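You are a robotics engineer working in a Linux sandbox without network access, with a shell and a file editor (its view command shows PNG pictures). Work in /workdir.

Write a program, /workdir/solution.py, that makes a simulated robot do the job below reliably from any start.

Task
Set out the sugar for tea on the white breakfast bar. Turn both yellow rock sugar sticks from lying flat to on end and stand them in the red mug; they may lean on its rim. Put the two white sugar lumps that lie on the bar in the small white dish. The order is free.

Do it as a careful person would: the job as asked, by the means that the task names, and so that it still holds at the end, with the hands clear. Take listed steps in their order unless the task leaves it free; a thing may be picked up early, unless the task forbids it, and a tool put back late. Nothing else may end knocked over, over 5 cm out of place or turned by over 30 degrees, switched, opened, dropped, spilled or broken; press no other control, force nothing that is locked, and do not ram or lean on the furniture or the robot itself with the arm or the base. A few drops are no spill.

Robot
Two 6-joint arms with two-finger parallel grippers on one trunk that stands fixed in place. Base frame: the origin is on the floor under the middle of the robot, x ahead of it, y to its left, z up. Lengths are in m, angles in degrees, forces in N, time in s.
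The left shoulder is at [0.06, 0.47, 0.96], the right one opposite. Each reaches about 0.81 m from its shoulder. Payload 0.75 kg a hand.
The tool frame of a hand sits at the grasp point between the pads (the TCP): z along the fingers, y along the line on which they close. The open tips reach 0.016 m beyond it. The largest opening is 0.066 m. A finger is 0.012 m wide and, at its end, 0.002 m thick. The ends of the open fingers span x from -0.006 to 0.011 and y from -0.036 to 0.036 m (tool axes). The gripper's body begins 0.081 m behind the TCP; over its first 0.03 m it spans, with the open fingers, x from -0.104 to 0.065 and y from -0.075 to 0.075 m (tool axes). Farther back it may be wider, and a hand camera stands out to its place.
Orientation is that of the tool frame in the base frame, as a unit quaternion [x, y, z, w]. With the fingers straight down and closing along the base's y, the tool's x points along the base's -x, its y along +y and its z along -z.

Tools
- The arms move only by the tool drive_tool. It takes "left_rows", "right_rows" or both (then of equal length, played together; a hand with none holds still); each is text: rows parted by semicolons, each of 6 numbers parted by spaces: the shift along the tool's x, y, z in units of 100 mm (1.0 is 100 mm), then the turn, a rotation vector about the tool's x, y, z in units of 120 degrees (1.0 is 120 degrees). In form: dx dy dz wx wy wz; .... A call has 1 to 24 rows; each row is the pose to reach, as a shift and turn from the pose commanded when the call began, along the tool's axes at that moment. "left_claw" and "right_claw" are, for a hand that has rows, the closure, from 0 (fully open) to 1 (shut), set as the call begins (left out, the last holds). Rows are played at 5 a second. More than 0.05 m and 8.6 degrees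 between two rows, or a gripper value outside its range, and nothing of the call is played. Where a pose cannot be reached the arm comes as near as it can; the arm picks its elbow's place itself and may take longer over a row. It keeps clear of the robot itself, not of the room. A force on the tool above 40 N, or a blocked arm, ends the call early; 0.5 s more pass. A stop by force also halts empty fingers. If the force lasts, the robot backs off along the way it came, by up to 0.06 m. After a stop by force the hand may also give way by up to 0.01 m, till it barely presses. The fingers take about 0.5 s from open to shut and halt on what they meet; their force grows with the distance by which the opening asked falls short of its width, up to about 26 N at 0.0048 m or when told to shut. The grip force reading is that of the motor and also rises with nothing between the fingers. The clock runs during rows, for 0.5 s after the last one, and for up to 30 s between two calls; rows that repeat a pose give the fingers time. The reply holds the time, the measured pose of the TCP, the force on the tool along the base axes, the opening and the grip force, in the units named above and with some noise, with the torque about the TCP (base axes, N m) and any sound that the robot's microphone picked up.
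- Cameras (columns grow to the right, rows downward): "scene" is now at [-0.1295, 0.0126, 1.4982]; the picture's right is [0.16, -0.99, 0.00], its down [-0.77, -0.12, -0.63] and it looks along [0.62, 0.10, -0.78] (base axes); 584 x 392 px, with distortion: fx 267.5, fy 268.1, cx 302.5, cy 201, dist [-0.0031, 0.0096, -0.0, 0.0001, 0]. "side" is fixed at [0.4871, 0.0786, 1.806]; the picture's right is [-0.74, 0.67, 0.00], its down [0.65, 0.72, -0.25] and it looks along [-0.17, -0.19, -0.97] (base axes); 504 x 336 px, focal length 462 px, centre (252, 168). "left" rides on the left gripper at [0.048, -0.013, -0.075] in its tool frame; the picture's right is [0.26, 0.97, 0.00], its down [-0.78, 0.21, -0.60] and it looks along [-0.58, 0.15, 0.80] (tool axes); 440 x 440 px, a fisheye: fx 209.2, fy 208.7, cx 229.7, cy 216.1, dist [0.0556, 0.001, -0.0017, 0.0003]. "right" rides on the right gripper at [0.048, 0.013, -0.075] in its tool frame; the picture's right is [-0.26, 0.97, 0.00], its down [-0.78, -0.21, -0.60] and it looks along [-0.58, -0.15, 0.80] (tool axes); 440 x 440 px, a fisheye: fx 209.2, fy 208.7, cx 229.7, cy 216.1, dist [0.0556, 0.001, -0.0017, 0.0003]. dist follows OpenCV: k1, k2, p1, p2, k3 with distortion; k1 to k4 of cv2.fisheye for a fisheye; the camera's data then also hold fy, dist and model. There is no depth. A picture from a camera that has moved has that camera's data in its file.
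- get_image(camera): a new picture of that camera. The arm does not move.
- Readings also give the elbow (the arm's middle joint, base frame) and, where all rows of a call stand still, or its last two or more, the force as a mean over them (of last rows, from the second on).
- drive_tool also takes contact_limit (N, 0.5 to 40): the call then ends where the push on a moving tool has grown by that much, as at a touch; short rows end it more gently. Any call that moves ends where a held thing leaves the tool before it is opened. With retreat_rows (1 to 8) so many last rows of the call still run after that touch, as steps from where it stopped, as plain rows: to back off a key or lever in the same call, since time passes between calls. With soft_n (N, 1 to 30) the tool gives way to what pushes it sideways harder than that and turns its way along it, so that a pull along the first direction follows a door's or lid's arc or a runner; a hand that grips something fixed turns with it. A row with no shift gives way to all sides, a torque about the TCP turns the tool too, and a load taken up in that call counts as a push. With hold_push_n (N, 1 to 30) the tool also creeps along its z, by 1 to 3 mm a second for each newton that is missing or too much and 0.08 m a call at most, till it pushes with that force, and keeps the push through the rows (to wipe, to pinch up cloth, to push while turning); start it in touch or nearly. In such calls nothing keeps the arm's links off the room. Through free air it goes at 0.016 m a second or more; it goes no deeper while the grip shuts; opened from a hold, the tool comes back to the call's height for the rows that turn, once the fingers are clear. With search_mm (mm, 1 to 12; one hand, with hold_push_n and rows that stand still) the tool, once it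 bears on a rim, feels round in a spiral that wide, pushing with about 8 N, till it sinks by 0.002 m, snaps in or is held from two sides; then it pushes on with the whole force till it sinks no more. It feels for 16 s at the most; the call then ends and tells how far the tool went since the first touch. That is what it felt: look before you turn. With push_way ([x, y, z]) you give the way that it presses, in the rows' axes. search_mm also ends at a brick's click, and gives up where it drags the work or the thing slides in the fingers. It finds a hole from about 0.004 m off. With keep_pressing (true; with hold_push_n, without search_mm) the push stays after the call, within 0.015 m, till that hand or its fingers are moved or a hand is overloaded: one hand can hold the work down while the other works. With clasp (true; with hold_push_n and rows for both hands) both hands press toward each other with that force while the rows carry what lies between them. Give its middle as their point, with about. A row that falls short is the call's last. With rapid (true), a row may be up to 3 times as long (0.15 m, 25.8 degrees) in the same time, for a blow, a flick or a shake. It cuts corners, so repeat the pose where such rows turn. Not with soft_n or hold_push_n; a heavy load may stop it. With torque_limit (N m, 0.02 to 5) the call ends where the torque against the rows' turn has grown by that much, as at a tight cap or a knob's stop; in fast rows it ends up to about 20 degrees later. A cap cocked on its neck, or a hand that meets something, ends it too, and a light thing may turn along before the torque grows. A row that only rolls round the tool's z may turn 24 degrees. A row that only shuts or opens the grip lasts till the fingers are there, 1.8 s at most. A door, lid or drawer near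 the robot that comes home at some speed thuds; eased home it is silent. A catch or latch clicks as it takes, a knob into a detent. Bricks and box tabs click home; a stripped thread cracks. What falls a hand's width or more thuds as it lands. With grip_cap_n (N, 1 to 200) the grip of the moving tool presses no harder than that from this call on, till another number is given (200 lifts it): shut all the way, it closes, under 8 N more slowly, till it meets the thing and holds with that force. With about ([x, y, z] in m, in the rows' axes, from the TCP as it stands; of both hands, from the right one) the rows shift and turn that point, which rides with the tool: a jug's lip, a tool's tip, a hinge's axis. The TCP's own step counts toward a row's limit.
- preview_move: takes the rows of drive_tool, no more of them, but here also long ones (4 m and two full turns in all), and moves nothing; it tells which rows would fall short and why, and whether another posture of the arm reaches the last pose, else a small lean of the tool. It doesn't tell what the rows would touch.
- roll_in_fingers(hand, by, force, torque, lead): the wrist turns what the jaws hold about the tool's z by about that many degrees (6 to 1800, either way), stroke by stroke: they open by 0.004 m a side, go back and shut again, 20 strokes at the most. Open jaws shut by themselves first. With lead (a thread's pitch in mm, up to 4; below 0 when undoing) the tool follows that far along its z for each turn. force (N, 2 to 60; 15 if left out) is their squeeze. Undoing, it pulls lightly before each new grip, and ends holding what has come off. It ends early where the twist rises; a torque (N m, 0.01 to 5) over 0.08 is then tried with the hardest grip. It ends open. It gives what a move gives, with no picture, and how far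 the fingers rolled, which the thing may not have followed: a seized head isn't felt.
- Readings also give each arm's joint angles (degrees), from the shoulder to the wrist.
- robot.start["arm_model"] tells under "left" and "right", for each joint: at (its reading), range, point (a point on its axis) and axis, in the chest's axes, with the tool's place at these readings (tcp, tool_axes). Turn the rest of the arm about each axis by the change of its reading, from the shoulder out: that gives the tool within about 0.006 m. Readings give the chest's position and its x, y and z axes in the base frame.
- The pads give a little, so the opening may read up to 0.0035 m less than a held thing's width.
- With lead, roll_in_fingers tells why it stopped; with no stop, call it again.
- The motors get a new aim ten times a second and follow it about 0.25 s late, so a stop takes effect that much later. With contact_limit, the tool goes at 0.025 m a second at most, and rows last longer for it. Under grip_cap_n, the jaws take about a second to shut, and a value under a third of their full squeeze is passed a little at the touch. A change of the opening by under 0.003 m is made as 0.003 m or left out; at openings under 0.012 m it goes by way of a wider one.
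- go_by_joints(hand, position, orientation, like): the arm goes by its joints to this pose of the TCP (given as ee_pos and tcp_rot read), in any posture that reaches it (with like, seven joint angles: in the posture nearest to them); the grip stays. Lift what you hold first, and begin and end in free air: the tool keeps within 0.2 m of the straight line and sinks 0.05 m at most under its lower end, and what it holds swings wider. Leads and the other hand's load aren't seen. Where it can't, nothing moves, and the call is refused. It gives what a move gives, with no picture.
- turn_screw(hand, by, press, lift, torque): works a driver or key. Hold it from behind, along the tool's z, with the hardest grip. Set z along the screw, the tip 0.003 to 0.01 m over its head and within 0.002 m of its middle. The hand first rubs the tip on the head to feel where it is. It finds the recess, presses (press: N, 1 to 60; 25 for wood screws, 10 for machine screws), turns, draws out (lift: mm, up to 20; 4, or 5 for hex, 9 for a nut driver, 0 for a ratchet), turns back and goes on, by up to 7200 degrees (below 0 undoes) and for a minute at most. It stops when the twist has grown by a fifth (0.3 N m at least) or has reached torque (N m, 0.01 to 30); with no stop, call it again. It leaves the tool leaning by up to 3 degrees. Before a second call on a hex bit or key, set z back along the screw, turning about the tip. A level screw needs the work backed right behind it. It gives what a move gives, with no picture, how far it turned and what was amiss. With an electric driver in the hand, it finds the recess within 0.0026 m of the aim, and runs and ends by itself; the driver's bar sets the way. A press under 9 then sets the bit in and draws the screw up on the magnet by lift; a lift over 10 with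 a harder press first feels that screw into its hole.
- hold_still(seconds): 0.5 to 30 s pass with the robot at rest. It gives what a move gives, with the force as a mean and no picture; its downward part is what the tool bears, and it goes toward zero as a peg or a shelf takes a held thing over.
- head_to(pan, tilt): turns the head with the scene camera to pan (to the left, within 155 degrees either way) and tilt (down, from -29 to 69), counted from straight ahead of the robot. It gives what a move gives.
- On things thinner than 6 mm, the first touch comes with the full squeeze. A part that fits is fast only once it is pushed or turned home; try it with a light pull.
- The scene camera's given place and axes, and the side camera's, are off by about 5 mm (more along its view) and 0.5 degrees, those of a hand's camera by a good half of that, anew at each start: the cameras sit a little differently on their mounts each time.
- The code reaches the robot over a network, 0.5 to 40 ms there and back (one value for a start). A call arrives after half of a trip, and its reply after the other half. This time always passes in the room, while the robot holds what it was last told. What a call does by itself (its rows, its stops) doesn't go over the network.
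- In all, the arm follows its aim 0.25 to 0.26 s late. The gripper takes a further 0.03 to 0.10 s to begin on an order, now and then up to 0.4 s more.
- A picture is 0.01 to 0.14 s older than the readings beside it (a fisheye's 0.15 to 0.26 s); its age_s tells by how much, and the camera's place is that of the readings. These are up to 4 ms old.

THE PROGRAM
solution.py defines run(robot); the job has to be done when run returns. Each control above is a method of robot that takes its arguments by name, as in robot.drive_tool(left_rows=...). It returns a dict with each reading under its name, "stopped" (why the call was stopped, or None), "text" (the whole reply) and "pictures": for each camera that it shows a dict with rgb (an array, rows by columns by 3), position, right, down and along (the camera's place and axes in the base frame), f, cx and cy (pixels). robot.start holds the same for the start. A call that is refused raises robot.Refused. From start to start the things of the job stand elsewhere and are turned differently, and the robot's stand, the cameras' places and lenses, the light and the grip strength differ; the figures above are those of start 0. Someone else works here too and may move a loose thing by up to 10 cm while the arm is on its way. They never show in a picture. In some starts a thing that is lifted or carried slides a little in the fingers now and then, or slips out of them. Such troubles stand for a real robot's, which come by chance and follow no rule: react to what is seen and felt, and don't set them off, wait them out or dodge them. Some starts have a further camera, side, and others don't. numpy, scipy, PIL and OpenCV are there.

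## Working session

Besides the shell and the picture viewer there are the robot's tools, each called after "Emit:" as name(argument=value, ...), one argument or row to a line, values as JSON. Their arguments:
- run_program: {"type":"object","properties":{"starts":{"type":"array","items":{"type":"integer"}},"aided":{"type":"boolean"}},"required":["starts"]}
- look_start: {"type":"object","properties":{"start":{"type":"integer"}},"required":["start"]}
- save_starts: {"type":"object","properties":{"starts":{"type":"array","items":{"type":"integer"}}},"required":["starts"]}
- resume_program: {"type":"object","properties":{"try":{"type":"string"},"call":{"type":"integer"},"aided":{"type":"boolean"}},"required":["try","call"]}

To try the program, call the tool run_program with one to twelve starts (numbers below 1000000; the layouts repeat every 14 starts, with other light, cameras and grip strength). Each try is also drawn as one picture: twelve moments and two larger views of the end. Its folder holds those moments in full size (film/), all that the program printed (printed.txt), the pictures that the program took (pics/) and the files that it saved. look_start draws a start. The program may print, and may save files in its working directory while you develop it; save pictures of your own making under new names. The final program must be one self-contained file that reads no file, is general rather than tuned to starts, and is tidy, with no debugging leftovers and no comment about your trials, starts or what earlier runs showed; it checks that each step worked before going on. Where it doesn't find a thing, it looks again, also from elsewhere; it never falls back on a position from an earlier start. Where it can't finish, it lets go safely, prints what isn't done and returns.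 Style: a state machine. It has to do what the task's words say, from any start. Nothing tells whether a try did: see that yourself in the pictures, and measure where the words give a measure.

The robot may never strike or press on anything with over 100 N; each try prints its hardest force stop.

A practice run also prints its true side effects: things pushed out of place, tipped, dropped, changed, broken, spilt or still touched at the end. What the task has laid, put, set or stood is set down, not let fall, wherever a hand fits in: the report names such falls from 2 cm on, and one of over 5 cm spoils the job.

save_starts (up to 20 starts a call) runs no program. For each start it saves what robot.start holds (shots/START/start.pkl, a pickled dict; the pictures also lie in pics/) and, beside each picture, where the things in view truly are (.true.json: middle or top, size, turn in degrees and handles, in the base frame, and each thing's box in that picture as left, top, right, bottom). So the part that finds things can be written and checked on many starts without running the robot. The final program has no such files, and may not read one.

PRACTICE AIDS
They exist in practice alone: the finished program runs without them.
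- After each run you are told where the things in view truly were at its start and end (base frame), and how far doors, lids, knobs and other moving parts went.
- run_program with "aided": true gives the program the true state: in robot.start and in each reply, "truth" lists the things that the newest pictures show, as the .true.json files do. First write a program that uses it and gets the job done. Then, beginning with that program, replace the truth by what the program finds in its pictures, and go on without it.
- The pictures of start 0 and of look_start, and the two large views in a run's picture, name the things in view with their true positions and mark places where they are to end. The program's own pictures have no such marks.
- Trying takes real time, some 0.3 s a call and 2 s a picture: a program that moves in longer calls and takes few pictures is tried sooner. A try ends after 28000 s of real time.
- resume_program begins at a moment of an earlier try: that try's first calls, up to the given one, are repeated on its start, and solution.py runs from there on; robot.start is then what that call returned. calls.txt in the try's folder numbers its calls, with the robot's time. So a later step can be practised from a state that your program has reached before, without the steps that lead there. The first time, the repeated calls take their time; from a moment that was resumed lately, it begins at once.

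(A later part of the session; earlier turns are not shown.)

```bash
cd /workdir && cat src/a_geometry.py src/b_vision.py
```

```text
"""Set out the sugar: two rock sugar sticks on end in the mug, two lumps in the dish.

The head camera maps the bar. Every hand-camera picture refines that map together with the
arm's own joint errors, so grasps and set-downs are planned in true, not read, coordinates.
A state machine (class Job) moves one piece at a time and checks each step.
"""
import itertools
from dataclasses import dataclass, replace

import cv2
import numpy as np
from scipy.optimize import least_squares
from scipy.spatial.transform import Rotation

DEG = np.pi / 180
UP = np.array([0.0, 0.0, 1.0])

# Sizes of the things (m); heights count from the bar's top.
MUG_INNER, MUG_OUTER, MUG_HEIGHT, MUG_FLOOR = 0.0325, 0.036, 0.085, 0.006
MUG_HANDLE = np.array([[0.050, 0.072], [0.062, 0.067], [0.068, 0.055], [0.068, 0.040],
                       [0.063, 0.027], [0.050, 0.020]])
DISH_RIM, DISH_FLAT, DISH_HEIGHT, DISH_FLOOR = 0.046, 0.026, 0.031, 0.004
LUMP_SIDE, LUMP_HEIGHT = 0.018, 0.015
STICK_LENGTH, SUGAR_LENGTH, SUGAR_SIDE, WOOD_RADIUS = 0.138, 0.061, 0.016, 0.002
HANDLE_END = STICK_LENGTH - SUGAR_LENGTH / 2

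# The gripper, in tool axes.
MAX_OPENING = 0.066
TIP_X, TIP_Z = (-0.002, 0.009), 0.016
PAD_X = 0.0035


# ---------------------------------------------------------------- geometry

def norm(v):
    return np.sqrt(np.einsum("...i,...i", v, v))


def unit(angle):
    return np.stack([np.cos(angle), np.sin(angle)], -1)


def bearing(v):
    return np.arctan2(v[..., 1], v[..., 0])


def wrap(angle, period=2 * np.pi):
    return (angle + period / 2) % period - period / 2


def at_height(xy, z):
    xy = np.asarray(xy, float)[..., :2]
    return np.concatenate([xy, np.zeros_like(xy[..., :1]) + np.asarray(z)[..., None]], -1)


def grid(*axes):
    """All combinations of the given values, one flat array for each axis."""
    return [a.ravel() for a in np.meshgrid(*axes, indexing="ij")]


def rot(axis, angle):
    angle = np.asarray(angle, float)
    m = np.zeros(angle.shape + (3, 3))
    i, j = (axis + 1) % 3, (axis + 2) % 3
    m[..., axis, axis] = 1
    m[..., i, i] = m[..., j, j] = np.cos(angle)
    m[..., j, i] = np.sin(angle)
    m[..., i, j] = -m[..., j, i]
    return m


def apply(axes, v):
    return (axes @ np.asarray(v, float)[..., None])[..., 0]


def carried(pos, axes, points):
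    """Points given in a frame's own axes, for one pose of that frame or for many."""
    return pos[..., None, :] + points @ np.swapaxes(axes, -1, -2)


def tool_axes(heading, tilt, side=0.0):
    """Fingers down, camera facing `heading`; then tipped forward by `tilt` and aside by `side`."""
    return rot(2, heading) @ rot(0, side) @ rot(1, np.pi - np.asarray(tilt))


def segment_distance(points, a, b):
    along = b - a
    t = np.clip((points - a) @ along / max(along @ along, 1e-12), 0, 1)
    return norm(points - a - t[..., None] * along)


def box_corners(x, y, z):
    return np.stack(grid(x, y, z), -1)


class Chain:
    """Kinematics of one arm; all methods take one posture or an array of them."""

    def __init__(self, model, chest):
        keep = [0, 1, 3, 4, 5, 6]
        point, axis = np.array(model["point"]), np.array(model["axis"])
        self.limits = np.array(model["range"])[keep] * DEG
        self.sign = np.sign(axis[0, 2])
        self.shoulder = point[1] + np.array(chest)
        upper = point[3] - point[1]
        self.upper, self.fore = norm(upper), norm(point[5] - point[3])
        self.hand = norm(np.array(model["tcp"]) - point[5])
        outward = np.cross(axis[1], UP)
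        self.crook = np.arctan2(upper @ outward, upper[2]) - model["at"][1] * DEG

    def frames(self, q):
        """Elbow, wrist, TCP and tool axes."""
        q = np.moveaxis(np.asarray(q), -1, 0)
        base = rot(2, self.sign * q[0])
        elbow = self.shoulder + (base @ rot(1, q[1] + self.crook))[..., 2] * self.upper
        fore = base @ rot(1, q[1] + q[2])
        wrist = elbow + fore[..., 2] * self.fore
        axes = fore @ rot(2, self.sign * q[3]) @ rot(1, q[4]) @ rot(2, self.sign * q[5])
        return elbow, wrist, wrist + axes[..., 2] * self.hand, axes

    def pose(self, q):
        return self.frames(q)[2:]

    def joints(self, pos, axes, near=None):
        """The elbow-up posture for a pose (NaN beyond reach); `near` picks the wrist's branch."""
        wrist = pos - axes[..., 2] * self.hand - self.shoulder
        cosine = (norm(wrist) ** 2 - self.upper ** 2 - self.fore ** 2) / (2 * self.upper * self.fore)
        bend = np.where(np.abs(cosine) <= 1, np.arccos(np.clip(cosine, -1, 1)), np.nan)
        lean = (np.arctan2(norm(wrist[..., :2]), wrist[..., 2])
                - np.arctan2(self.fore * np.sin(bend), self.upper + self.fore * np.cos(bend)))
        m = np.swapaxes(rot(2, bearing(wrist)) @ rot(1, lean + bend), -1, -2) @ axes
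        q = np.stack([self.sign * bearing(wrist), lean - self.crook, bend + self.crook,
                      self.sign * np.arctan2(m[..., 1, 2], m[..., 0, 2]),
                      np.arccos(np.clip(m[..., 2, 2], -1, 1)),
                      self.sign * np.arctan2(m[..., 2, 1], -m[..., 2, 0])], -1)
        if near is None:
            return q
        twin = q * [1, 1, 1, 1, -1, 1] + [0, 0, 0, np.pi, 0, np.pi]
        q, twin = near + wrap(q - near), near + wrap(twin - near)
        return np.where((norm(twin - near) < norm(q - near))[..., None], twin, q)

    def load(self, q):
        """Level lever arm of the weight that each joint bears (m), the measure of its flex."""
        elbow, wrist, _, axes = self.frames(q)
        hand = wrist + axes[..., 2] * self.hand / 2
        swing = rot(2, self.sign * q[..., 0])
        fore = swing @ rot(1, q[..., 1] + q[..., 2])
        pitch = (fore @ rot(2, self.sign * q[..., 3]))[..., 1]
        pivots = [(self.shoulder, swing[..., 1]), (elbow, swing[..., 1]),
                  (wrist, self.sign * fore[..., 2]), (wrist, pitch)]
        return np.stack([(np.cross(UP, hand - at) * axis).sum(-1) for at, axis in pivots], -1)


# ---------------------------------------------------------------- pictures

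def sample(image, uv, how=cv2.INTER_LINEAR):
    """Values of an image at pixel positions of any shape; zero outside."""
    uv = np.asarray(uv, np.float32)
    flat = uv.reshape(-1, uv.shape[-2] if uv.ndim > 2 else 1, 2)
    values = cv2.remap(image, flat[..., 0], flat[..., 1], how)
    return values.reshape(uv.shape[:-1] + image.shape[2:])


def disc(size):
    return cv2.getStructuringElement(cv2.MORPH_ELLIPSE, (size, size))


def redness(rgb):
    return (rgb[..., 0] - rgb[..., 1:].max(-1)) / (rgb[..., 0] + 0.1)


def yellowness(rgb):
    return (rgb[..., :2].min(-1) - rgb[..., 2]) / (rgb[..., 0] + 0.1)


def woodiness(rgb):
    return (rgb[..., 0] - rgb[..., 2]) / (rgb[..., 0] + 0.1) - 0.5 * np.log(rgb.mean(-1))


class View:
    """A picture, with colours relative to the white of the bar, and its camera."""

    def __init__(self, picture, hand=None, posture=None, tool=None, opening=None):
        self.raw, self.hand, self.posture, self.opening = picture["rgb"], hand, posture, opening
        self.pos = np.array(picture["position"], float)
        u, _, vt = np.linalg.svd(np.array([picture[k] for k in ("right", "down", "along")], float).T)
        self.axes = u @ vt
        self.read_pose = self.pos, self.axes
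        self.mount = tool and ((self.pos - tool[0]) @ tool[1], tool[1].T @ self.axes)
        self.held = np.zeros(self.raw.shape[:2], bool)
        self.focal = np.array([picture["f"], picture.get("fy", picture["f"])])
        self.centre = np.array([picture["cx"], picture["cy"]])
        self.fisheye = picture.get("model") == "fisheye"
        self.dist = np.array(picture.get("dist", np.zeros(5)), float)
        pixels = self.raw.reshape(-1, 3)
        paleness = pixels.min(1)
        white = np.median(pixels[paleness >= np.percentile(paleness, 92)], 0)
        self.rgb = (np.maximum(self.raw, 1) / white).astype(np.float32)
        robot = (cv2.blur(self.rgb, (3, 3)).max(2) < 0.27).astype(np.uint8)
        self.clear = 1 - cv2.dilate(robot, disc(5)).astype(np.float32)
        soft = cv2.GaussianBlur(self.rgb, (0, 0), 1.0)
        rough = cv2.morphologyEx(soft.mean(2), cv2.MORPH_GRADIENT, disc(3))
        self.plain = ((np.ptp(soft, axis=2) < 0.11) & (soft.mean(2) > 0.7) & (rough < 0.05)).astype(np.float32)

    def pixels(self, local):
        x, y, z = np.moveaxis(local, -1, 0)
        k = self.dist
        if self.fisheye:
            r = np.maximum(np.hypot(x, y), 1e-9)
            angle = np.arctan2(r, z)
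            gain = angle * np.polyval(np.r_[k[3::-1], 1], angle * angle) / r
            x, y = x * gain, y * gain
        else:
            x, y = x / np.maximum(z, 1e-3), y / np.maximum(z, 1e-3)
            rr = np.minimum(x * x + y * y, 4)
            gain = np.polyval([k[4], k[1], k[0], 1], rr)
            x, y = (x * gain + 2 * k[2] * x * y + k[3] * (rr + 2 * x * x),
                    y * gain + 2 * k[3] * x * y + k[2] * (rr + 2 * y * y))
        return np.stack([x, y], -1) * self.focal + self.centre

    def project(self, points):
        return self.pixels((np.asarray(points) - self.pos) @ self.axes)

    def local_rays(self, uv):
        guess = wanted = (uv - self.centre) / self.focal
        for _ in range(7):
            r = np.maximum(norm(guess), 1e-9)[..., None]
            if self.fisheye:
                ray = np.concatenate([guess / r * np.sin(r), np.cos(r)], -1)
            else:
                ray = at_height(guess, 1.0)
            guess = guess + wanted - (self.pixels(ray) - self.centre) / self.focal
        return ray

    def on_plane(self, local_rays, z):
        rays = local_rays @ self.axes.T
        return self.pos + rays * (z - self.pos[2]) / rays[..., 2:]

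    def grain(self, point):
        """Size of a pixel on a level plane at this point (m)."""
        uv = self.project(point + 0.001 * np.array([[0, 0, 0], [1, 0, 0], [0, 1, 0]]))
        return 0.001 / np.sqrt(abs(np.linalg.det(uv[1:] - uv[0])) + 1e-9)

    def slant(self, point):
        """Tangent of the angle between the vertical and the line of sight."""
        return norm(point[:2] - self.pos[:2]) / max(self.pos[2] - point[2], 1e-3)

    def resolves(self, kind, point):
        """Whether a thing of this kind at this point is in the picture, near and steep enough to measure."""
        uv = self.project(point)
        inside = (uv > 0).all() and (uv < self.raw.shape[1::-1]).all() and (point - self.pos) @ self.axes[:, 2] > 0
        return inside and self.slant(point) < 1.7 and self.grain(point) < (0.0042 if self.hand is None else 0.0025)

    def silhouette(self, points, grow=0):
        """Mask of the convex body with these corners, grown by some pixels."""
        mask = np.zeros(self.clear.shape, np.uint8)
        uv = np.clip(self.project(points), -4000, 4000)
        cv2.fillConvexPoly(mask, cv2.convexHull(np.round(uv * 8).astype(np.int32)), 1, shift=3)
        return (cv2.dilate(mask, disc(2 * grow + 1)) if grow else mask) > 0


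class Top:
    """A square of a level plane, redrawn from a picture as if seen from straight above."""

    def __init__(self, view, centre, half, step, z, hidden=None):
        self.view, self.step, self.z = view, step, z
        count = int(round(half / step))
        self.origin = np.array(centre[:2], float) - count * step
        ticks = np.arange(2 * count + 1) * step
        self.xy = self.origin + np.stack(np.meshgrid(ticks, ticks), -1)
        self.uv = view.project(at_height(self.xy, z))
        self.ok = sample(view.clear if hidden is None else view.clear * ~hidden, self.uv) > 0.99
        self.rgb = np.maximum(sample(view.rgb, self.uv, cv2.INTER_CUBIC), 0.004)
        self.grey = np.log(self.rgb.mean(2))
        self.grain = view.grain(at_height(centre, z))

    def at(self, image, xy):
        return sample(image.astype(np.float32), (xy - self.origin) / self.step)

    def rays(self, xy):
        return (at_height(xy, self.z) - self.view.pos) @ self.view.axes

    def bare_around(self, inner, outer):
        """For each place, the share of plain white bar in a ring about it."""
        ticks = np.arange(-round(outer / self.step), round(outer / self.step) + 1) * self.step
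        radius = np.hypot(*np.meshgrid(ticks, ticks))
        ring = ((radius > inner) & (radius < outer)).astype(np.float32)
        return cv2.filter2D(sample(self.view.plain, self.uv), -1, ring / ring.sum())

    def smooth(self, image, sigma):
        return cv2.GaussianBlur(image.astype(np.float32), (0, 0), sigma / self.step)

    def contrast(self, image, inner, outer, soft):
        """For each place, how much brighter its inner offsets are than its outer ones (-1 to 1)."""
        pad, size = int(np.abs([inner, outer]).max() / self.step) + 2, len(image)
        padded = np.pad(np.where(self.ok, image / soft, np.nan), pad, constant_values=np.nan)

        def shifted(offset):
            i, j = np.round(offset / self.step).astype(int) + pad
            return padded[j:j + size, i:i + size]

        total, seen = np.zeros(image.shape, np.float32), np.zeros(image.shape, np.float32)
        for a, b in zip(inner, outer):
            step = np.tanh(shifted(a) - shifted(b))
            valid = step == step
            total += np.where(valid, step, 0)
            seen += valid
        return total / np.maximum(seen, 0.6 * len(inner))

    def peaks(self, score, floor, gap, most):
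        """The best places of a score map, at least `gap` apart, as (score, row, column)."""
        score, found = score.astype(np.float32), []
        while len(found) < most and score.max() > floor:
            j, i = np.unravel_index(score.argmax(), score.shape)
            found.append((float(score[j, i]), j, i))
            cv2.circle(score, (int(i), int(j)), int(gap / self.step), -9, -1)
        return found

    def edges(self, image, points, normals, reach, floor):
        """Where the image falls most steeply along each normal, and whether that edge is real."""
        pitch = self.step / 2
        ticks = np.arange(-reach, reach + 1e-9, pitch)
        xy = points[:, None] + normals[:, None] * ticks[:, None]
        values, ok = self.at(image, xy), self.at(self.ok, xy) > 0.99
        w = int(np.clip(round(0.7 * self.grain / pitch), 1, len(ticks) // 4))
        fall = np.where(ok[:, :-2 * w] & ok[:, 2 * w:], values[:, :-2 * w] - values[:, 2 * w:], 0)
        k = np.clip(fall.argmax(1), 1, fall.shape[1] - 2)
        a, b, c = (fall[np.arange(len(k)), k + d] for d in (-1, 0, 1))
        offset = ticks[k + w] + pitch * np.clip((a - c) / np.minimum(2 * (a - 2 * b + c), -1e-9), -1, 1)
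        return points + normals * offset[:, None], (b > floor) & (b >= a) & (b >= c) & (a > 0) & (c > 0)


@dataclass
class Sighting:
    """One thing found in one picture. Rays are in the camera's own axes."""
    kind: str
    score: float
    xy: np.ndarray
    grain: float
    centre: np.ndarray
    outline: np.ndarray
    yaw: float = 0.0
    end: np.ndarray = None
    sure: bool = True


def fit_ring(top, image, centre, radius, floor):
    """Middle, radius and edge points of a nearly round outline."""
    angles = np.arange(48) * np.pi / 24
    x = np.r_[centre, radius, 0, 0]

    def radii(x, angle):
        return x[2] + x[3] * np.cos(2 * angle) + x[4] * np.sin(2 * angle)

    def misfit(x, points):
        off = points - x[:2]
        return np.r_[(norm(off) - radii(x, bearing(off))) / (0.6 * top.grain),
                     x[3:] / 0.001, (x[2] - radius) / 0.003]

    for reach in (0.005, 0.003):
        guess = x[:2] + unit(angles) * radii(x, angles)[:, None]
        points, real = top.edges(image, guess, unit(angles), reach + top.grain, floor)
        points = points[real]
        if len(points) < 12:
            return None
        x = least_squares(misfit, x, loss="cauchy", x_scale=0.001, args=(points,)).x
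    return x[:2], x[2], points[np.abs(misfit(x, points)[:-3]) < 2]


RINGS = {  # height, radius, radii compared in the search, contrast scale, least edge
    "mug": (MUG_HEIGHT, MUG_INNER, (0.027, 0.034), 0.2, 0.08),
    "dish": (DISH_HEIGHT, DISH_RIM, (0.0435, 0.0495), 0.03, 0.008),
}


def find_ring(kind, view, centre, half, bar_z, hidden=None, scales=(1.0,)):
    """The mug's or the dish's rim: a pale disc in a red ring, or one brighter than its surround."""
    height, radius, (inner, outer), soft, floor = RINGS[kind]

    def paleness(top):
        return -redness(top.rgb) if kind == "mug" else top.grey

    top = Top(view, centre, half + 0.055, 0.0015, bar_z + height, hidden)
    image, ways = top.smooth(paleness(top), 0.001), unit(np.arange(36) * np.pi / 18)
    scores = np.array([top.contrast(image, ways * inner * s, ways * outer * s, soft) for s in scales])
    fitting = top.smooth(np.ptp(top.rgb, axis=2) * top.ok, 0.008) < 0.15
    if kind == "dish":
        fitting &= (top.bare_around(0.055, 0.075) > 0.15) & (top.bare_around(0, 0.04) > 0.15)
    for score, j, i in top.peaks(scores.max(0) * fitting, 0.3 if kind == "mug" else 0.5, 0.03, 2):
        near = Top(view, top.xy[j, i], 0.07, 0.0007, top.z, hidden)
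        fit = fit_ring(near, near.smooth(paleness(near), 0.4 * near.grain), top.xy[j, i],
                       radius * scales[scores[:, j, i].argmax()], floor)
        if fit and len(fit[2]) >= 14:
            sure = score > (0.36 if kind == "mug" else 0.62) and len(fit[2]) >= 20
            return [Sighting(kind, score, fit[0], near.grain, near.rays(fit[0]), near.rays(fit[2]), sure=sure)]
    return []


def rectangle(yaw, half_x, half_y, along):
    """Points on the four sides of a rectangle and their outward normals."""
    normals = np.repeat(np.array([[1.0, 0], [0, 1], [-1, 0], [0, -1]]), len(along), 0)
    points = (normals + np.tile(along, 4)[:, None] * normals[:, ::-1] * [-1, 1]) * [half_x, half_y]
    turn = rot(2, yaw)[:2, :2].T
    return points @ turn, normals @ turn


def fit_lump(view, centre, yaw, z, score, hidden):
    top = Top(view, centre, 0.025, 0.0004, z, hidden)
    image, along = top.smooth(top.grey, 0.5 * top.grain), np.linspace(-0.7, 0.7, 7)
    x = np.r_[centre, yaw, LUMP_SIDE / 2, LUMP_SIDE / 2]

    def misfit(x, found, real):
        points, normals = rectangle(*x[2:], along)
        off = ((found - points - x[:2]) * normals).sum(1)[real]
        return np.r_[off / (0.5 * top.grain), (x[3:] - LUMP_SIDE / 2) / 0.001]

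    for reach in (0.003, 0.002):
        points, normals = rectangle(*x[2:], along)
        edge = top.edges(image, points + x[:2], normals, reach + top.grain, 0.008)
        x = least_squares(misfit, x, loss="cauchy", x_scale=[0.001, 0.001, 0.1, 0.001, 0.001], args=edge).x
    corners = x[:2] + rectangle(*x[2:], np.ones(1))[0]
    whole = (np.abs(misfit(x, *edge)[:-2]) < 2).sum() >= 20
    return Sighting("lump", score, x[:2], top.grain, top.rays(x[:2]), top.rays(corners), x[2],
                    sure=whole and score > 0.6)


def find_lumps(view, centre, half, floor_z, hidden=None):
    """Top faces of lumps: white squares, brighter than their sides and their shadow."""
    top = Top(view, centre, half + 0.015, 0.00125, floor_z + LUMP_HEIGHT, hidden)
    image, gap = top.smooth(top.grey, 0.0008), np.clip(0.9 * top.grain, 0.0025, 0.0035)
    yaws, scores = np.arange(6) * np.pi / 12, []
    for yaw in yaws:
        points, normals = rectangle(yaw, LUMP_SIDE / 2, LUMP_SIDE / 2, np.array([-0.55, 0, 0.55]))
        sides = np.array([top.contrast(image, p - n * gap, p + n * gap, 0.05)
                          for p, n in zip(points.reshape(4, 3, 2), normals.reshape(4, 3, 2))])
        scores.append((sides.mean(0) + sides.min(0)) / 2)
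    scores = np.array(scores)
    white = (top.smooth(np.ptp(top.rgb, axis=2), 0.003) < 0.12) & (top.smooth(top.grey, 0.003) > -0.22)
    white &= (cv2.erode(top.ok.astype(np.uint8), disc(17)) > 0) & (top.bare_around(0.017, 0.036) > 0.25)
    return [fit_lump(view, top.xy[j, i], yaws[scores[:, j, i].argmax()], top.z, score, hidden)
            for score, j, i in top.peaks(scores.max(0) * white, 0.35, 0.014, 4)]


def ridge(top, wood, points, across):
    """How much more like wood the points are than what lies to either side (-1 to 1)."""
    gap = across * max(0.004, 1.5 * top.grain)
    sides = np.maximum(top.at(wood, points + gap), top.at(wood, points - gap))
    return np.tanh((top.at(wood, points) - sides) / 0.07) * (top.at(top.ok, points) > 0.99)


def fit_stick(view, centre, axis, z, whole, hidden):
    """Find the handle of the sugar at `centre`; yaw points from the sugar to the handle."""
    top = Top(view, centre, HANDLE_END + 0.02, 0.0006, z, hidden)
    wood = top.smooth(woodiness(top.rgb), 0.0007)
    stations = np.arange(0.042, HANDLE_END - 0.004, 0.003)
    yaw, shift = grid(axis + np.r_[-10:10.1:0.7, 170:190.1:0.7] * DEG, np.arange(-3, 3.1) * 0.001)
    across = unit(yaw + np.pi / 2)[:, None]
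    lines = centre + unit(yaw)[:, None] * stations[:, None] + across * shift[:, None, None]
    marks = ridge(top, wood, lines, across)
    scores = marks.mean(1) - 20 * np.abs(shift)
    best = scores.argmax()
    rival = scores[np.cos(yaw - yaw[best]) < 0].max()
    points, sideways = lines[best][marks[best] > 0.3], across[best, 0]
    ticks = np.linspace(-1, 1, 17) * max(0.004, 1.5 * top.grain)
    if len(points):
        weight = top.at(wood, points[:, None] + sideways * ticks[:, None])
        weight = np.maximum(weight - weight[:, [0, -1]].max(1, keepdims=True), 1e-6)
        points = points + sideways * (weight @ ticks / weight.sum(1))[:, None]
    beyond = lines[best][-1] + unit(yaw[best]) * np.arange(-0.012, 0.02, 0.0005)[:, None]
    profile = ridge(top, wood, beyond, sideways)
    half_level = np.median(profile[:12]) / 2
    cut = np.cumsum(profile - half_level).argmax()
    crisp = (half_level > 0.25 and 8 < cut < len(profile) - 10 and profile[cut + 6:].max() < half_level
             and top.at(top.ok, beyond).min() > 0.99)
    return Sighting("stick", scores[best], centre, top.grain, top.rays(centre),
                    top.rays(points), yaw[best], top.rays(beyond[cut]) if crisp else None,
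                    sure=whole and scores[best] - max(rival, 0) > 0.12)


def sugar_mask(rgb):
    return (yellowness(rgb) > 0.23) & (rgb[..., 0] > 0.35) & (rgb[..., 0] > rgb[..., 1])


def split_sugar(points):
    """The points of one yellow patch, parted in two where it holds two sticks."""
    def bar_of(points):
        angle = np.arange(36) * 5 * DEG
        along, across = points @ unit(angle).T, points @ unit(angle + np.pi / 2).T
        options = []
        for k, side, end in itertools.product(range(36), (1, -1), (1, -1)):
            strip = side * across[:, k] > (side * across[:, k]).max() - SUGAR_SIDE - 0.002
            options.append(strip & (end * along[:, k] > (end * along[strip, k]).max() - SUGAR_LENGTH - 0.004))
        return max(options, key=np.sum)

    first = bar_of(points)
    rest = points[~first]
    return [points[first], rest[bar_of(rest)]] if len(rest) > 0.55 * first.sum() else [points]


def find_sticks(view, centre, half, bar_z, hidden=None):
    """Sticks that lie flat: a yellow bar with a thin handle in line with it."""
    top = Top(view, centre, half + 0.04, 0.001, bar_z + SUGAR_SIDE / 2, hidden)
    mask = (sugar_mask(top.smooth(top.rgb, 0.001)) & top.ok).astype(np.uint8)
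    mask = cv2.morphologyEx(cv2.morphologyEx(mask, cv2.MORPH_CLOSE, disc(5)), cv2.MORPH_OPEN, disc(9))
    count, labels, stats, _ = cv2.connectedComponentsWithStats(mask)
    found = []
    for label in 1 + np.flatnonzero((stats[1:, 4] > 500) & (stats[1:, 4] < 4500)):
        patch = labels == label
        rim, around = (cv2.dilate(patch.astype(np.uint8), disc(d)).astype(bool) & ~patch for d in (5, 25))
        pale = (np.ptp(top.rgb[around], axis=1) < 0.2) & (top.grey[around] > -0.55)
        if pale.mean() < 0.35:
            continue
        for points in split_sugar(top.xy[patch]) if stats[label, 4] > 1700 else [top.xy[patch]]:
            spread, ways = np.linalg.eigh(np.cov(points.T))
            width, length = np.sqrt(12 * spread)
            if 0.05 < length < 0.085 and width < 0.034:
                whole = top.ok[rim].mean() > 0.9
                found.append(fit_stick(view, points.mean(0), bearing(ways[:, 1]), top.z, whole, hidden))
    return found


def find_bar(view, centre, half, bar_z):
    """Outline of the largest plain white stretch, or None."""
    top = Top(view, centre, half, 0.003, bar_z)
    plain = (sample(view.plain, top.uv) > 0.9).astype(np.uint8)
    broad = cv2.morphologyEx(plain, cv2.MORPH_OPEN, disc(11)) > 0
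    if not broad.any():
        return None
    labels = cv2.connectedComponents(cv2.morphologyEx(plain, cv2.MORPH_CLOSE, disc(7)))[1]
    bar = broad & (labels == np.bincount(labels[broad]).argmax())
    return cv2.convexHull(top.xy[bar].astype(np.float32))[:, 0]


def fingertip_edges(opening):
    """Points along the three edges that outline each fingertip for the hand's own camera."""
    y = opening / 2 + 0.0006
    corners = np.array([[0.0124, y + 0.0112, -0.004], [TIP_X[1], y - 0.0003, TIP_Z],
                        [-0.0017, y, TIP_Z], [-0.0052, y, -0.004]])
    t = np.linspace(0.15, 0.85, 7)[:, None]
    edges = corners[:-1, None] * (1 - t) + corners[1:, None] * t
    return np.array([edges, edges * [1, -1, 1]])


def locate_camera(view, mount_pos, mount_axes, opening):
    """The hand camera's true place on the gripper, from where the fingertips show; or None."""
    edges = fingertip_edges(opening)

    def seen_from(pos):
        return view.pixels((edges - pos[..., None, None, None, :]) @ mount_axes)

    uv = seen_from(mount_pos)
    normals = (uv[:, :, -1:] - uv[:, :, :1])[..., ::-1] * [1, -1]
    outward = np.sign((normals * (uv - uv.mean((1, 2), keepdims=True))).sum(-1))
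    normals = normals * (outward / norm(normals))[..., None]
    grey = view.rgb.mean(2)
    options = mount_pos + box_corners(*[np.arange(-10, 10.1, 1.25) * 0.001] * 3)
    uv, light = seen_from(options).reshape(len(options), -1, 2), np.log(grey + 0.1)
    gap = 2.5 * normals.reshape(-1, 2)
    pos = options[np.tanh(sample(light, uv + gap) - sample(light, uv - gap)).sum(1).argmax()]
    ticks = np.arange(-4, 4.01, 0.25)

    def misfit(pos, found, real):
        return np.r_[((found - seen_from(pos)) * normals).sum(-1)[real] / 0.35, (pos - mount_pos) / 0.005]

    for _ in range(2):
        uv = seen_from(pos)
        profile = sample(grey, uv[..., None, :] + normals[..., None, :] * ticks[:, None])
        rise = profile[..., 6:] - profile[..., :-6]
        weight = np.maximum(rise - rise.max(-1, keepdims=True) / 2, 1e-9)
        edge = uv + normals * (weight @ ticks[3:-3] / weight.sum(-1))[..., None], rise.max(-1) > 0.25
        pos = least_squares(misfit, pos, loss="cauchy", x_scale=0.001, args=edge).x
    return pos if (np.abs(misfit(pos, *edge)[:-3]) < 3).sum() >= 35 else None
```

```bash
cd /workdir && cat src/c_world.py src/d_arm.py
```

```text
# ---------------------------------------------------------------- the map

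HANDS = ("left", "right")
BAR_HEIGHT = 0.895
WORK_CENTRE, WORK_HALF = np.array([0.52, 0.0]), 0.40
LEVELS = {"mug": MUG_HEIGHT, "dish": DISH_HEIGHT, "lump": LUMP_HEIGHT, "stick": SUGAR_SIDE / 2}
MIDDLE_HEIGHT = {"lump": LUMP_HEIGHT / 2, "stick": SUGAR_SIDE / 2}
HANDLE_WAYS = np.arange(36) * 10 * DEG

# Layout of the filter's state. An arm has joint offsets, flex, passing errors and a camera shift.
ARM_SLOT, HEAD_SLOT, BAR_SLOT, THING_SLOT = {"left": 0, "right": 19}, 38, 44, 45
PASSING_SIGMA = np.array([0.08, 0.15, 0.15, 0.3, 0.3, 0.3]) * DEG
ARM_SIGMA = np.r_[np.array([0.6, 0.8, 0.9, 2.2, 1.7, 3.5, 1.0, 1.5, 4.0, 4.0]) * DEG, PASSING_SIGMA, [0.003] * 3]
HEAD_SIGMA = np.r_[0.005, 0.005, 0.008, [0.5 * DEG] * 3]


@dataclass(eq=False)
class Thing:
    """`place` is lost, bar, hand or home; at home, `rest` holds its points from the vessel's foot."""
    kind: str
    slot: int
    place: str = "lost"
    rest: np.ndarray = None
    failures: int = 0


def jacobian(function, x, step=1e-5):
    value = function(x)
    return value, np.stack([(function(x + d) - value) / step for d in step * np.eye(len(x))], -1)


def circle(centre, radius, count=16):
    return centre + at_height(radius * unit(np.arange(count) * 2 * np.pi / count), 0.0)


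class World:
    """Kalman filter over the things' places, the bar's height and the errors of arms and cameras."""

    def __init__(self, chains):
        self.chains = chains
        kinds = ("mug", "dish", "lump", "lump", "stick", "stick")
        self.things = [Thing(kind, THING_SLOT + 3 * i) for i, kind in enumerate(kinds)]
        self.mug, self.dish, self.pieces = self.things[0], self.things[1], self.things[2:]
        sigma = np.r_[ARM_SIGMA, ARM_SIGMA, HEAD_SIGMA, 0.005, np.zeros(3 * len(kinds))]
        self.x, self.cov = np.zeros(len(sigma)), np.diag(sigma ** 2)
        self.x[BAR_SLOT] = BAR_HEIGHT
        self.last_posture = {}
        self.handle_doubt = np.zeros(len(HANDLE_WAYS))
        self.outline = None

    @property
    def bar_z(self):
        return self.x[BAR_SLOT]

    def xy(self, thing):
        return self.x[thing.slot:thing.slot + 2].copy()

    def yaw(self, thing):
        return self.x[thing.slot + 2]

    def foot(self, thing):
        return at_height(self.xy(thing), self.bar_z)

    def frame(self, piece):
        return self.foot(piece) + UP * MIDDLE_HEIGHT[piece.kind], rot(2, self.yaw(piece))

    def vessel(self, piece):
        return self.mug if piece.kind == "stick" else self.dish

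    def placed(self, kind=None, place="bar"):
        return [t for t in self.things if t.place == place and kind in (None, t.kind)]

    def stick_points(self, stick):
        """Sugar end, neck and handle end of a stick that lies on the bar or stands in the mug."""
        if stick.place == "home":
            return self.foot(self.mug) + stick.rest
        along = np.array([-SUGAR_LENGTH / 2, SUGAR_LENGTH / 2, HANDLE_END])[:, None]
        return at_height(self.xy(stick) + unit(self.yaw(stick)) * along, self.bar_z + SUGAR_SIDE / 2)

    def middle(self, thing):
        if thing.kind == "stick":
            return self.stick_points(thing)[::2].mean(0)
        if thing.place == "home":
            return self.foot(self.dish) + thing.rest
        return self.foot(thing) + UP * LEVELS[thing.kind] / 2

    def marks(self, thing):
        """The points that a picture has to show for a thing on the bar to be measured."""
        level = self.foot(thing) + UP * LEVELS[thing.kind]
        if thing.kind == "stick":
            outline = box_corners([-0.037, 0, 0.037], [-0.014, 0.014], [0])
            return carried(level, rot(2, self.yaw(thing)), np.r_[outline, [[0.05, 0, 0], [0.07, 0, 0]]])
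        return circle(level, {"mug": MUG_INNER, "dish": DISH_RIM, "lump": 0.018}[thing.kind], 12)

    def handle_points(self, ways):
        shape = np.stack([MUG_HANDLE[:, 0], 0 * MUG_HANDLE[:, 0], MUG_HANDLE[:, 1]], -1)
        return carried(self.foot(self.mug), rot(2, ways), shape)

    def handle_ways(self):
        return HANDLE_WAYS[self.handle_doubt < self.handle_doubt.min() + 0.45]

    def margin_on_bar(self, xy):
        """How far inside the bar's outline these places lie (m)."""
        edges = np.roll(self.outline, -1, 0) - self.outline
        inward = edges[:, ::-1] * [-1, 1] / norm(edges)[:, None]
        return ((np.asarray(xy)[..., None, :2] - self.outline) * inward).sum(-1).min(-1)

    def joint_error(self, hand, q, x=None):
        """True joint angles less read ones."""
        own = (self.x if x is None else x)[ARM_SLOT[hand]:]
        error = np.zeros_like(q) + own[:6] + own[10:16]
        error[..., 1:5] += own[6:10] * self.chains[hand].load(q)
        return error

    def set_camera(self, view, x):
        """Give the view the pose that its camera has under the state x."""
        if view.hand is None:
            pos, axes = view.read_pose
            view.pos = pos + axes @ x[HEAD_SLOT:HEAD_SLOT + 3]
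            view.axes = axes @ Rotation.from_rotvec(x[HEAD_SLOT + 3:HEAD_SLOT + 6]).as_matrix()
        else:
            pos, axes = self.chains[view.hand].pose(view.posture + self.joint_error(view.hand, view.posture, x))
            shift = x[ARM_SLOT[view.hand] + 16:][:3]
            view.pos, view.axes = pos + axes @ (view.mount[0] + shift), axes @ view.mount[1]

    def loosen(self, slots, sigma, keep=0.0):
        """Forget all but the share `keep` of what is known about these entries."""
        self.x[slots] *= keep
        self.cov[slots] *= keep
        self.cov[:, slots] *= keep
        self.cov[slots, slots] += (1 - keep ** 2) * np.square(sigma)

    def put(self, thing, xy, yaw=0.0, sigma=0.02):
        """Enter a thing anew. For mug and dish the third entry corrects the radius."""
        ring = thing.kind in RINGS
        self.loosen(thing.slot + np.arange(3), [sigma, sigma, 0.0004 if ring else 0.3])
        self.x[thing.slot:thing.slot + 3] = *xy[:2], 0.0 if ring else yaw
        thing.place = "bar"
        if thing is self.mug:
            self.handle_doubt[:] = 0

    def absorb(self, misfit):
        """Iterated update on residuals in standard deviations; outliers weigh less."""
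        x = self.x
        for turn in range(4):
            r, slope = jacobian(misfit, x)
            weight = 1 / np.hypot(1, r / 2.5) if turn else np.ones(len(r))
            r, slope = r * weight, slope * weight[:, None]
            gain = np.linalg.solve(slope @ self.cov @ slope.T + np.eye(len(r)), slope @ self.cov).T
            x = self.x - gain @ (r + slope @ (self.x - x))
        cov = self.cov - gain @ slope @ self.cov
        self.x, self.cov = x, (cov + cov.T) / 2

    def misfit(self, view, pairs, x):
        self.set_camera(view, x)
        parts = []
        for thing, seen in pairs:
            xy, third, z = x[thing.slot:thing.slot + 2], x[thing.slot + 2], x[BAR_SLOT] + LEVELS[thing.kind]
            centre, outline = (view.on_plane(rays, z)[..., :2] - xy for rays in (seen.centre, seen.outline))
            if thing.kind in RINGS:
                sigma = (0.0002 + 0.3 * seen.grain) * np.sqrt(len(outline) / 6)
                parts.append((norm(outline) - RINGS[thing.kind][1] - third) / sigma)
            elif thing.kind == "lump":
                turn = wrap(bearing(outline[0] - outline[1]) - third, np.pi / 2)
                parts += [centre / (0.0003 + 0.4 * seen.grain), [turn / (0.03 + 60 * seen.grain)]]
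            else:
                sigma = (0.0003 + 0.3 * seen.grain) * np.sqrt(len(outline) / 2 + 1)
                parts += [centre / (0.0008 + 0.6 * seen.grain + 0.001 * view.slant(at_height(seen.xy, z))),
                          outline @ unit(third + np.pi / 2) / sigma]
                if seen.end is not None:
                    length = (view.on_plane(seen.end, z)[:2] - xy) @ unit(third)
                    parts.append([(length - HANDLE_END) / (0.001 + seen.grain)])
        return np.concatenate(parts)

    def innovation(self, view, things, rays):
        """How far these rays miss the things' middles, and the covariance of that."""
        def miss(x):
            self.set_camera(view, x)
            return np.concatenate([view.on_plane(ray, x[BAR_SLOT] + LEVELS[t.kind])[:2] - x[t.slot:t.slot + 2]
                                   for t, ray in zip(things, rays)])

        r, slope = jacobian(miss, self.x)
        self.set_camera(view, self.x)
        return r, slope @ self.cov @ slope.T

    def body(self, thing):
        """Convex parts that make up a thing, each as a set of points."""
        if thing.kind == "stick":
            end, neck, tip = self.stick_points(thing)
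            cube = box_corners(*[[-1, 1]] * 3)
            return [np.r_[end + 0.008 * cube, neck + 0.008 * cube], np.r_[neck + 0.002 * cube, tip + 0.002 * cube]]
        foot = self.foot(thing)
        if thing is self.mug:
            return [np.r_[circle(foot, MUG_OUTER), circle(foot + UP * MUG_HEIGHT, MUG_OUTER)]]
        return [np.r_[circle(foot, DISH_FLAT + 0.004), circle(foot + UP * DISH_HEIGHT, DISH_RIM)]]

    def hidden(self, view, kind):
        """Pixels in which another thing shows rather than one of this kind."""
        covers = {"mug": [], "dish": self.placed("mug"), "stick": self.placed("mug"),
                  "lump": self.placed("mug") + self.placed("dish")}[kind]
        mask = view.held.copy()
        for thing in covers + self.placed("stick", "home") * (kind != "mug"):
            for part in self.body(thing):
                mask |= view.silhouette(part, 2)
        return mask

    def detect(self, view, kind, centre, half, scales=(1.0,)):
        hidden = self.hidden(view, kind)
        if kind in RINGS:
            found = find_ring(kind, view, centre, half, self.bar_z, hidden, scales)
        else:
            found = (find_lumps if kind == "lump" else find_sticks)(view, centre, half, self.bar_z, hidden)
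        return [s for s in found if s.sure and view.resolves(kind, at_height(s.xy, self.bar_z + LEVELS[kind]))]

    def in_view(self, view, thing):
        """Whether the thing would have to show in this picture if it were where the map has it."""
        marks = self.marks(thing)
        free = sample(view.clear * ~self.hidden(view, thing.kind), view.project(marks))
        return view.resolves(thing.kind, marks.mean(0)) and free.mean() > (0.7 if thing.kind in RINGS else 0.95)

    def match(self, view):
        """The largest set of sightings near the things' places that one camera pose explains."""
        options, rough = [], False
        for thing in self.placed():
            middle = self.foot(thing) + UP * LEVELS[thing.kind]
            if not view.resolves(thing.kind, middle):
                continue
            spread = np.sqrt(self.innovation(view, [thing], [(middle - view.pos) @ view.axes])[1].trace())
            rough |= spread > 0.008
            found = self.detect(view, thing.kind, middle[:2], min(0.008 + 2.5 * spread, 0.07),
                                (0.9, 0.95, 1.0, 1.05, 1.1) if spread > 0.008 else (1.0,))
            options += [(thing, seen) for seen in sorted(found, key=lambda s: norm(s.xy - middle[:2]))[:2]
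                        if thing.kind != "stick" or np.cos(seen.yaw - self.yaw(thing)) > 0.95]
        if not options:
            return [], False
        r, cov = self.innovation(view, [t for t, _ in options], [s.centre for _, s in options])
        cov += np.diag(np.repeat([0.001 + 0.6 * s.grain + 0.002 * (t.kind == "stick") for t, s in options], 2) ** 2)

        def merit(chosen):
            pairs = itertools.combinations([options[i] for i in chosen], 2)
            if any(a is b or (a.kind == b.kind and norm(s.xy - t.xy) < 0.008) for (a, s), (b, t) in pairs):
                return -np.inf
            rows = np.array([2 * i + k for i in chosen for k in (0, 1)], int)
            return 16 * len(chosen) - r[rows] @ np.linalg.solve(cov[np.ix_(rows, rows)], r[rows])

        subsets = (c for n in range(7) for c in itertools.combinations(range(len(options)), n))
        return [options[i] for i in max(subsets, key=merit)], rough

    def discover(self, view, seen):
        """Enter sightings that no known thing explains as things that were lost or have moved."""
        moved = []
        for kind in LEVELS:
            wanted = [t for t in self.things if t.kind == kind and t not in seen and (
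                t.place == "lost" or (t.place == "bar" and (kind != "lump" or self.in_view(view, t))))]
            if not wanted:
                continue
            centre, half = WORK_CENTRE, WORK_HALF
            if view.hand is not None:
                centre, half = view.pos[:2] + view.axes[:2, 2] * 0.1, 0.22
            for found in sorted(self.detect(view, kind, centre, half), key=lambda s: -s.score):
                others = [t for t in self.placed(kind) if t not in wanted]
                explained = any(norm(self.xy(t) - found.xy) < 0.013 for t in others)
                if wanted and not explained and self.margin_on_bar(found.xy) > -0.02:
                    thing = min(wanted, key=lambda t: norm(self.xy(t) - found.xy) if t.place == "bar" else 0.13)
                    wanted.remove(thing)
                    self.put(thing, found.xy, found.yaw)
                    self.absorb(lambda x: self.misfit(view, [(thing, found)], x))
                    self.set_camera(view, self.x)
                    moved.append(thing)
        return moved

    def carve_handle(self, view):
        """Rule out the ways in which the mug's handle would show where nothing red is."""
        uv = view.project(self.handle_points(HANDLE_WAYS))
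        red = cv2.dilate((redness(view.rgb) > 0.2).astype(np.float32), disc(5))
        free = view.clear * ~self.hidden(view, "dish")
        self.handle_doubt += (sample(free * (1 - red), uv) > 0.5).mean(1)

    def observe(self, view):
        """Refine the map with one picture; returns the things seen and those found somewhere new."""
        if view.hand is not None:
            slot = ARM_SLOT[view.hand]
            travel = norm(view.posture - self.last_posture.get(view.hand, np.inf))
            self.loosen(slot + np.arange(10, 16), PASSING_SIGMA, 0.97 * np.exp(-travel / (60 * DEG)))
            self.last_posture[view.hand] = view.posture
            if view.opening > MAX_OPENING - 0.002 and self.cov[slot + 18, slot + 18] > 0.0006 ** 2:
                place = locate_camera(view, *view.mount, view.opening)
                if place is not None:
                    self.absorb(lambda x: (view.mount[0] + x[slot + 16:slot + 19] - place) / [0.0005, 0.0004, 0.0007])
        self.set_camera(view, self.x)
        prior = self.x, self.cov
        for _ in range(2):
            pairs, rough = self.match(view)
            if pairs:
                self.x, self.cov = prior
                self.absorb(lambda x: self.misfit(view, pairs, x))
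                self.set_camera(view, self.x)
            if not rough:
                break
        seen = [thing for thing, _ in pairs]
        moved = self.discover(view, seen) if seen or view.hand is None or not rough else []
        if self.mug in seen + moved:
            self.carve_handle(view)
        return seen + moved, moved

# ---------------------------------------------------------------- the arms

BRISK, EASY, SLOW = (0.03, 6 * DEG), (0.018, 5 * DEG), (0.006, 2 * DEG)  # shift and turn of one row
FRICTION = np.array([0.12, 0.9, 0.3, 0.15, 0.15, 0.15]) * DEG  # how far each joint trails its command
SHOULDER_SAG, SHOULDER_BALANCE = 4.0 * DEG, 0.33  # per metre of lever arm, and the lever with none


class Halted(Exception):
    """A move ended before its last row."""


def turn_between(a, b):
    return Rotation.from_matrix(b @ np.swapaxes(a, -1, -2)).as_rotvec()


class Arm:
    """Moves one arm. Postures and poses passed in and out are true ones, as the map reckons them."""

    def __init__(self, robot, world, hand):
        self.robot, self.world, self.hand, self.chain = robot, world, hand, world.chains[hand]
        self.take(robot.start)
        self.command = self.read_pose
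        self.way, self.trim = np.zeros(6), np.zeros(6)
        self.mount = View(robot.start["pictures"][hand], tool=self.read_pose).mount

    def take(self, reply):
        def reading(name):
            return np.array(reply[f"{self.hand}_{name}"], float)

        self.read_pose = reading("ee_pos"), Rotation.from_quat(reading("tcp_rot")).as_matrix()
        coarse = np.delete(reading("joint angles"), 2) * DEG
        fine = self.chain.joints(*self.read_pose, coarse)
        self.read = fine if np.abs(fine - coarse).max() < 3 * DEG else coarse
        self.opening = float(reading("grip_width"))

    @property
    def posture(self):
        return self.read + self.world.joint_error(self.hand, self.read)

    @property
    def pose(self):
        return self.chain.pose(self.posture)

    def picture(self):
        picture = self.robot.get_image(camera=self.hand)["pictures"][self.hand]
        return View(picture, self.hand, self.read, self.read_pose, self.opening)

    def play(self, poses, **options):
        """Send commanded poses as rows. After a stop the command is set anew and Halted raised."""
        for first in range(0, len(poses), 24):
            (pos, axes), part = self.command, poses[first:first + 24]
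            rows = [np.r_[(p - pos) @ axes * 10, turn_between(axes, a) @ axes / (120 * DEG)] for p, a in part]
            text = ";".join(" ".join(f"{value:.5f}" for value in row) for row in rows)
            reply = self.robot.drive_tool(**{f"{self.hand}_rows": text}, **options)
            self.take(reply)
            self.command = part[-1]
            astray = (norm(self.read_pose[0] - self.command[0]) > 0.04
                      or norm(turn_between(self.read_pose[1], self.command[1])) > 8 * DEG)
            if reply["stopped"] or astray:
                self.resume()
                raise Halted(reply["stopped"] or "the arm fell short")

    def resume(self):
        self.command = pos, axes = self.read_pose
        self.way[:] = 0
        self.take(self.robot.go_by_joints(hand=self.hand, position=pos.tolist(), like=np.insert(
            self.read / DEG, 2, 0).tolist(), orientation=Rotation.from_matrix(axes).as_quat().tolist()))

    def aim(self, posture):
        """The command that brings the joints to rest at this posture, given the way they last moved."""
        command = posture - self.world.joint_error(self.hand, posture) + self.trim + FRICTION * self.way
        command[1] -= SHOULDER_SAG * (self.chain.load(posture)[0] - SHOULDER_BALANCE)
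        return self.chain.pose(command)

    def claw(self, opening):
        return {} if opening is None else {f"{self.hand}_claw": float(np.clip(1 - opening / MAX_OPENING, 0, 1))}

    def follow(self, path, pace, opening=None, rest=2):
        """Run through a dense path of postures, easing in and out, and come to rest."""
        pos, axes = self.chain.pose(path)
        steps = np.max([norm(np.diff(pos, axis=0)) / pace[0], norm(turn_between(axes[:-1], axes[1:])) / pace[1],
                        np.abs(np.diff(path, axis=0)).max(1) / (1.5 * pace[1])], 0)
        length = np.r_[0, np.cumsum(steps + 1e-9)]
        count = int(length[-1] + 2.3)
        speed = np.minimum(np.minimum(np.arange(count) + 1, count - np.arange(count)) * 0.35, 1)
        poses, last = [], path[0]
        for station in np.cumsum(speed) / speed.sum() * length[-1]:
            posture = np.array([np.interp(station, length, column) for column in path.T])
            self.way = np.clip(self.way + (posture - last) / (0.25 * DEG), -1, 1)
            poses.append(self.aim(posture))
            last = posture
        self.play(poses + poses[-1:] * rest, **self.claw(opening))
        if rest:
            self.trim = np.clip(self.trim + 0.6 * (path[-1] - self.posture), -DEG, DEG)

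    def settle(self, pos, axes, within=0.0012):
        """Take out what is left of the error, sparing the shoulder, which sticks; returns the rest."""
        for _ in range(4):
            now = self.pose
            if norm(now[0] - pos) < within:
                break

            def error(q):
                there = self.chain.pose(q)
                return np.r_[(there[0] - pos) / 0.0005, turn_between(axes, there[1]) / DEG]

            r, slope = jacobian(error, self.posture)
            reluctance = np.diag(1 / (np.array([3, 0.25, 1, 2, 2, 3]) * DEG) ** 2)
            change = -np.linalg.solve(slope.T @ slope + reluctance, slope.T @ r)
            way = np.where(np.abs(change) > 0.2 * FRICTION, np.sign(change), self.way)
            command = self.chain.joints(*self.command, self.read) + change + 0.7 * FRICTION * (way - self.way)
            self.way = way
            self.play([self.chain.pose(command)] * 2)
        return norm(self.pose[0] - pos)

    def grip(self, opening, rows=3, **options):
        self.play([self.command] * rows, **self.claw(opening), **options)
```

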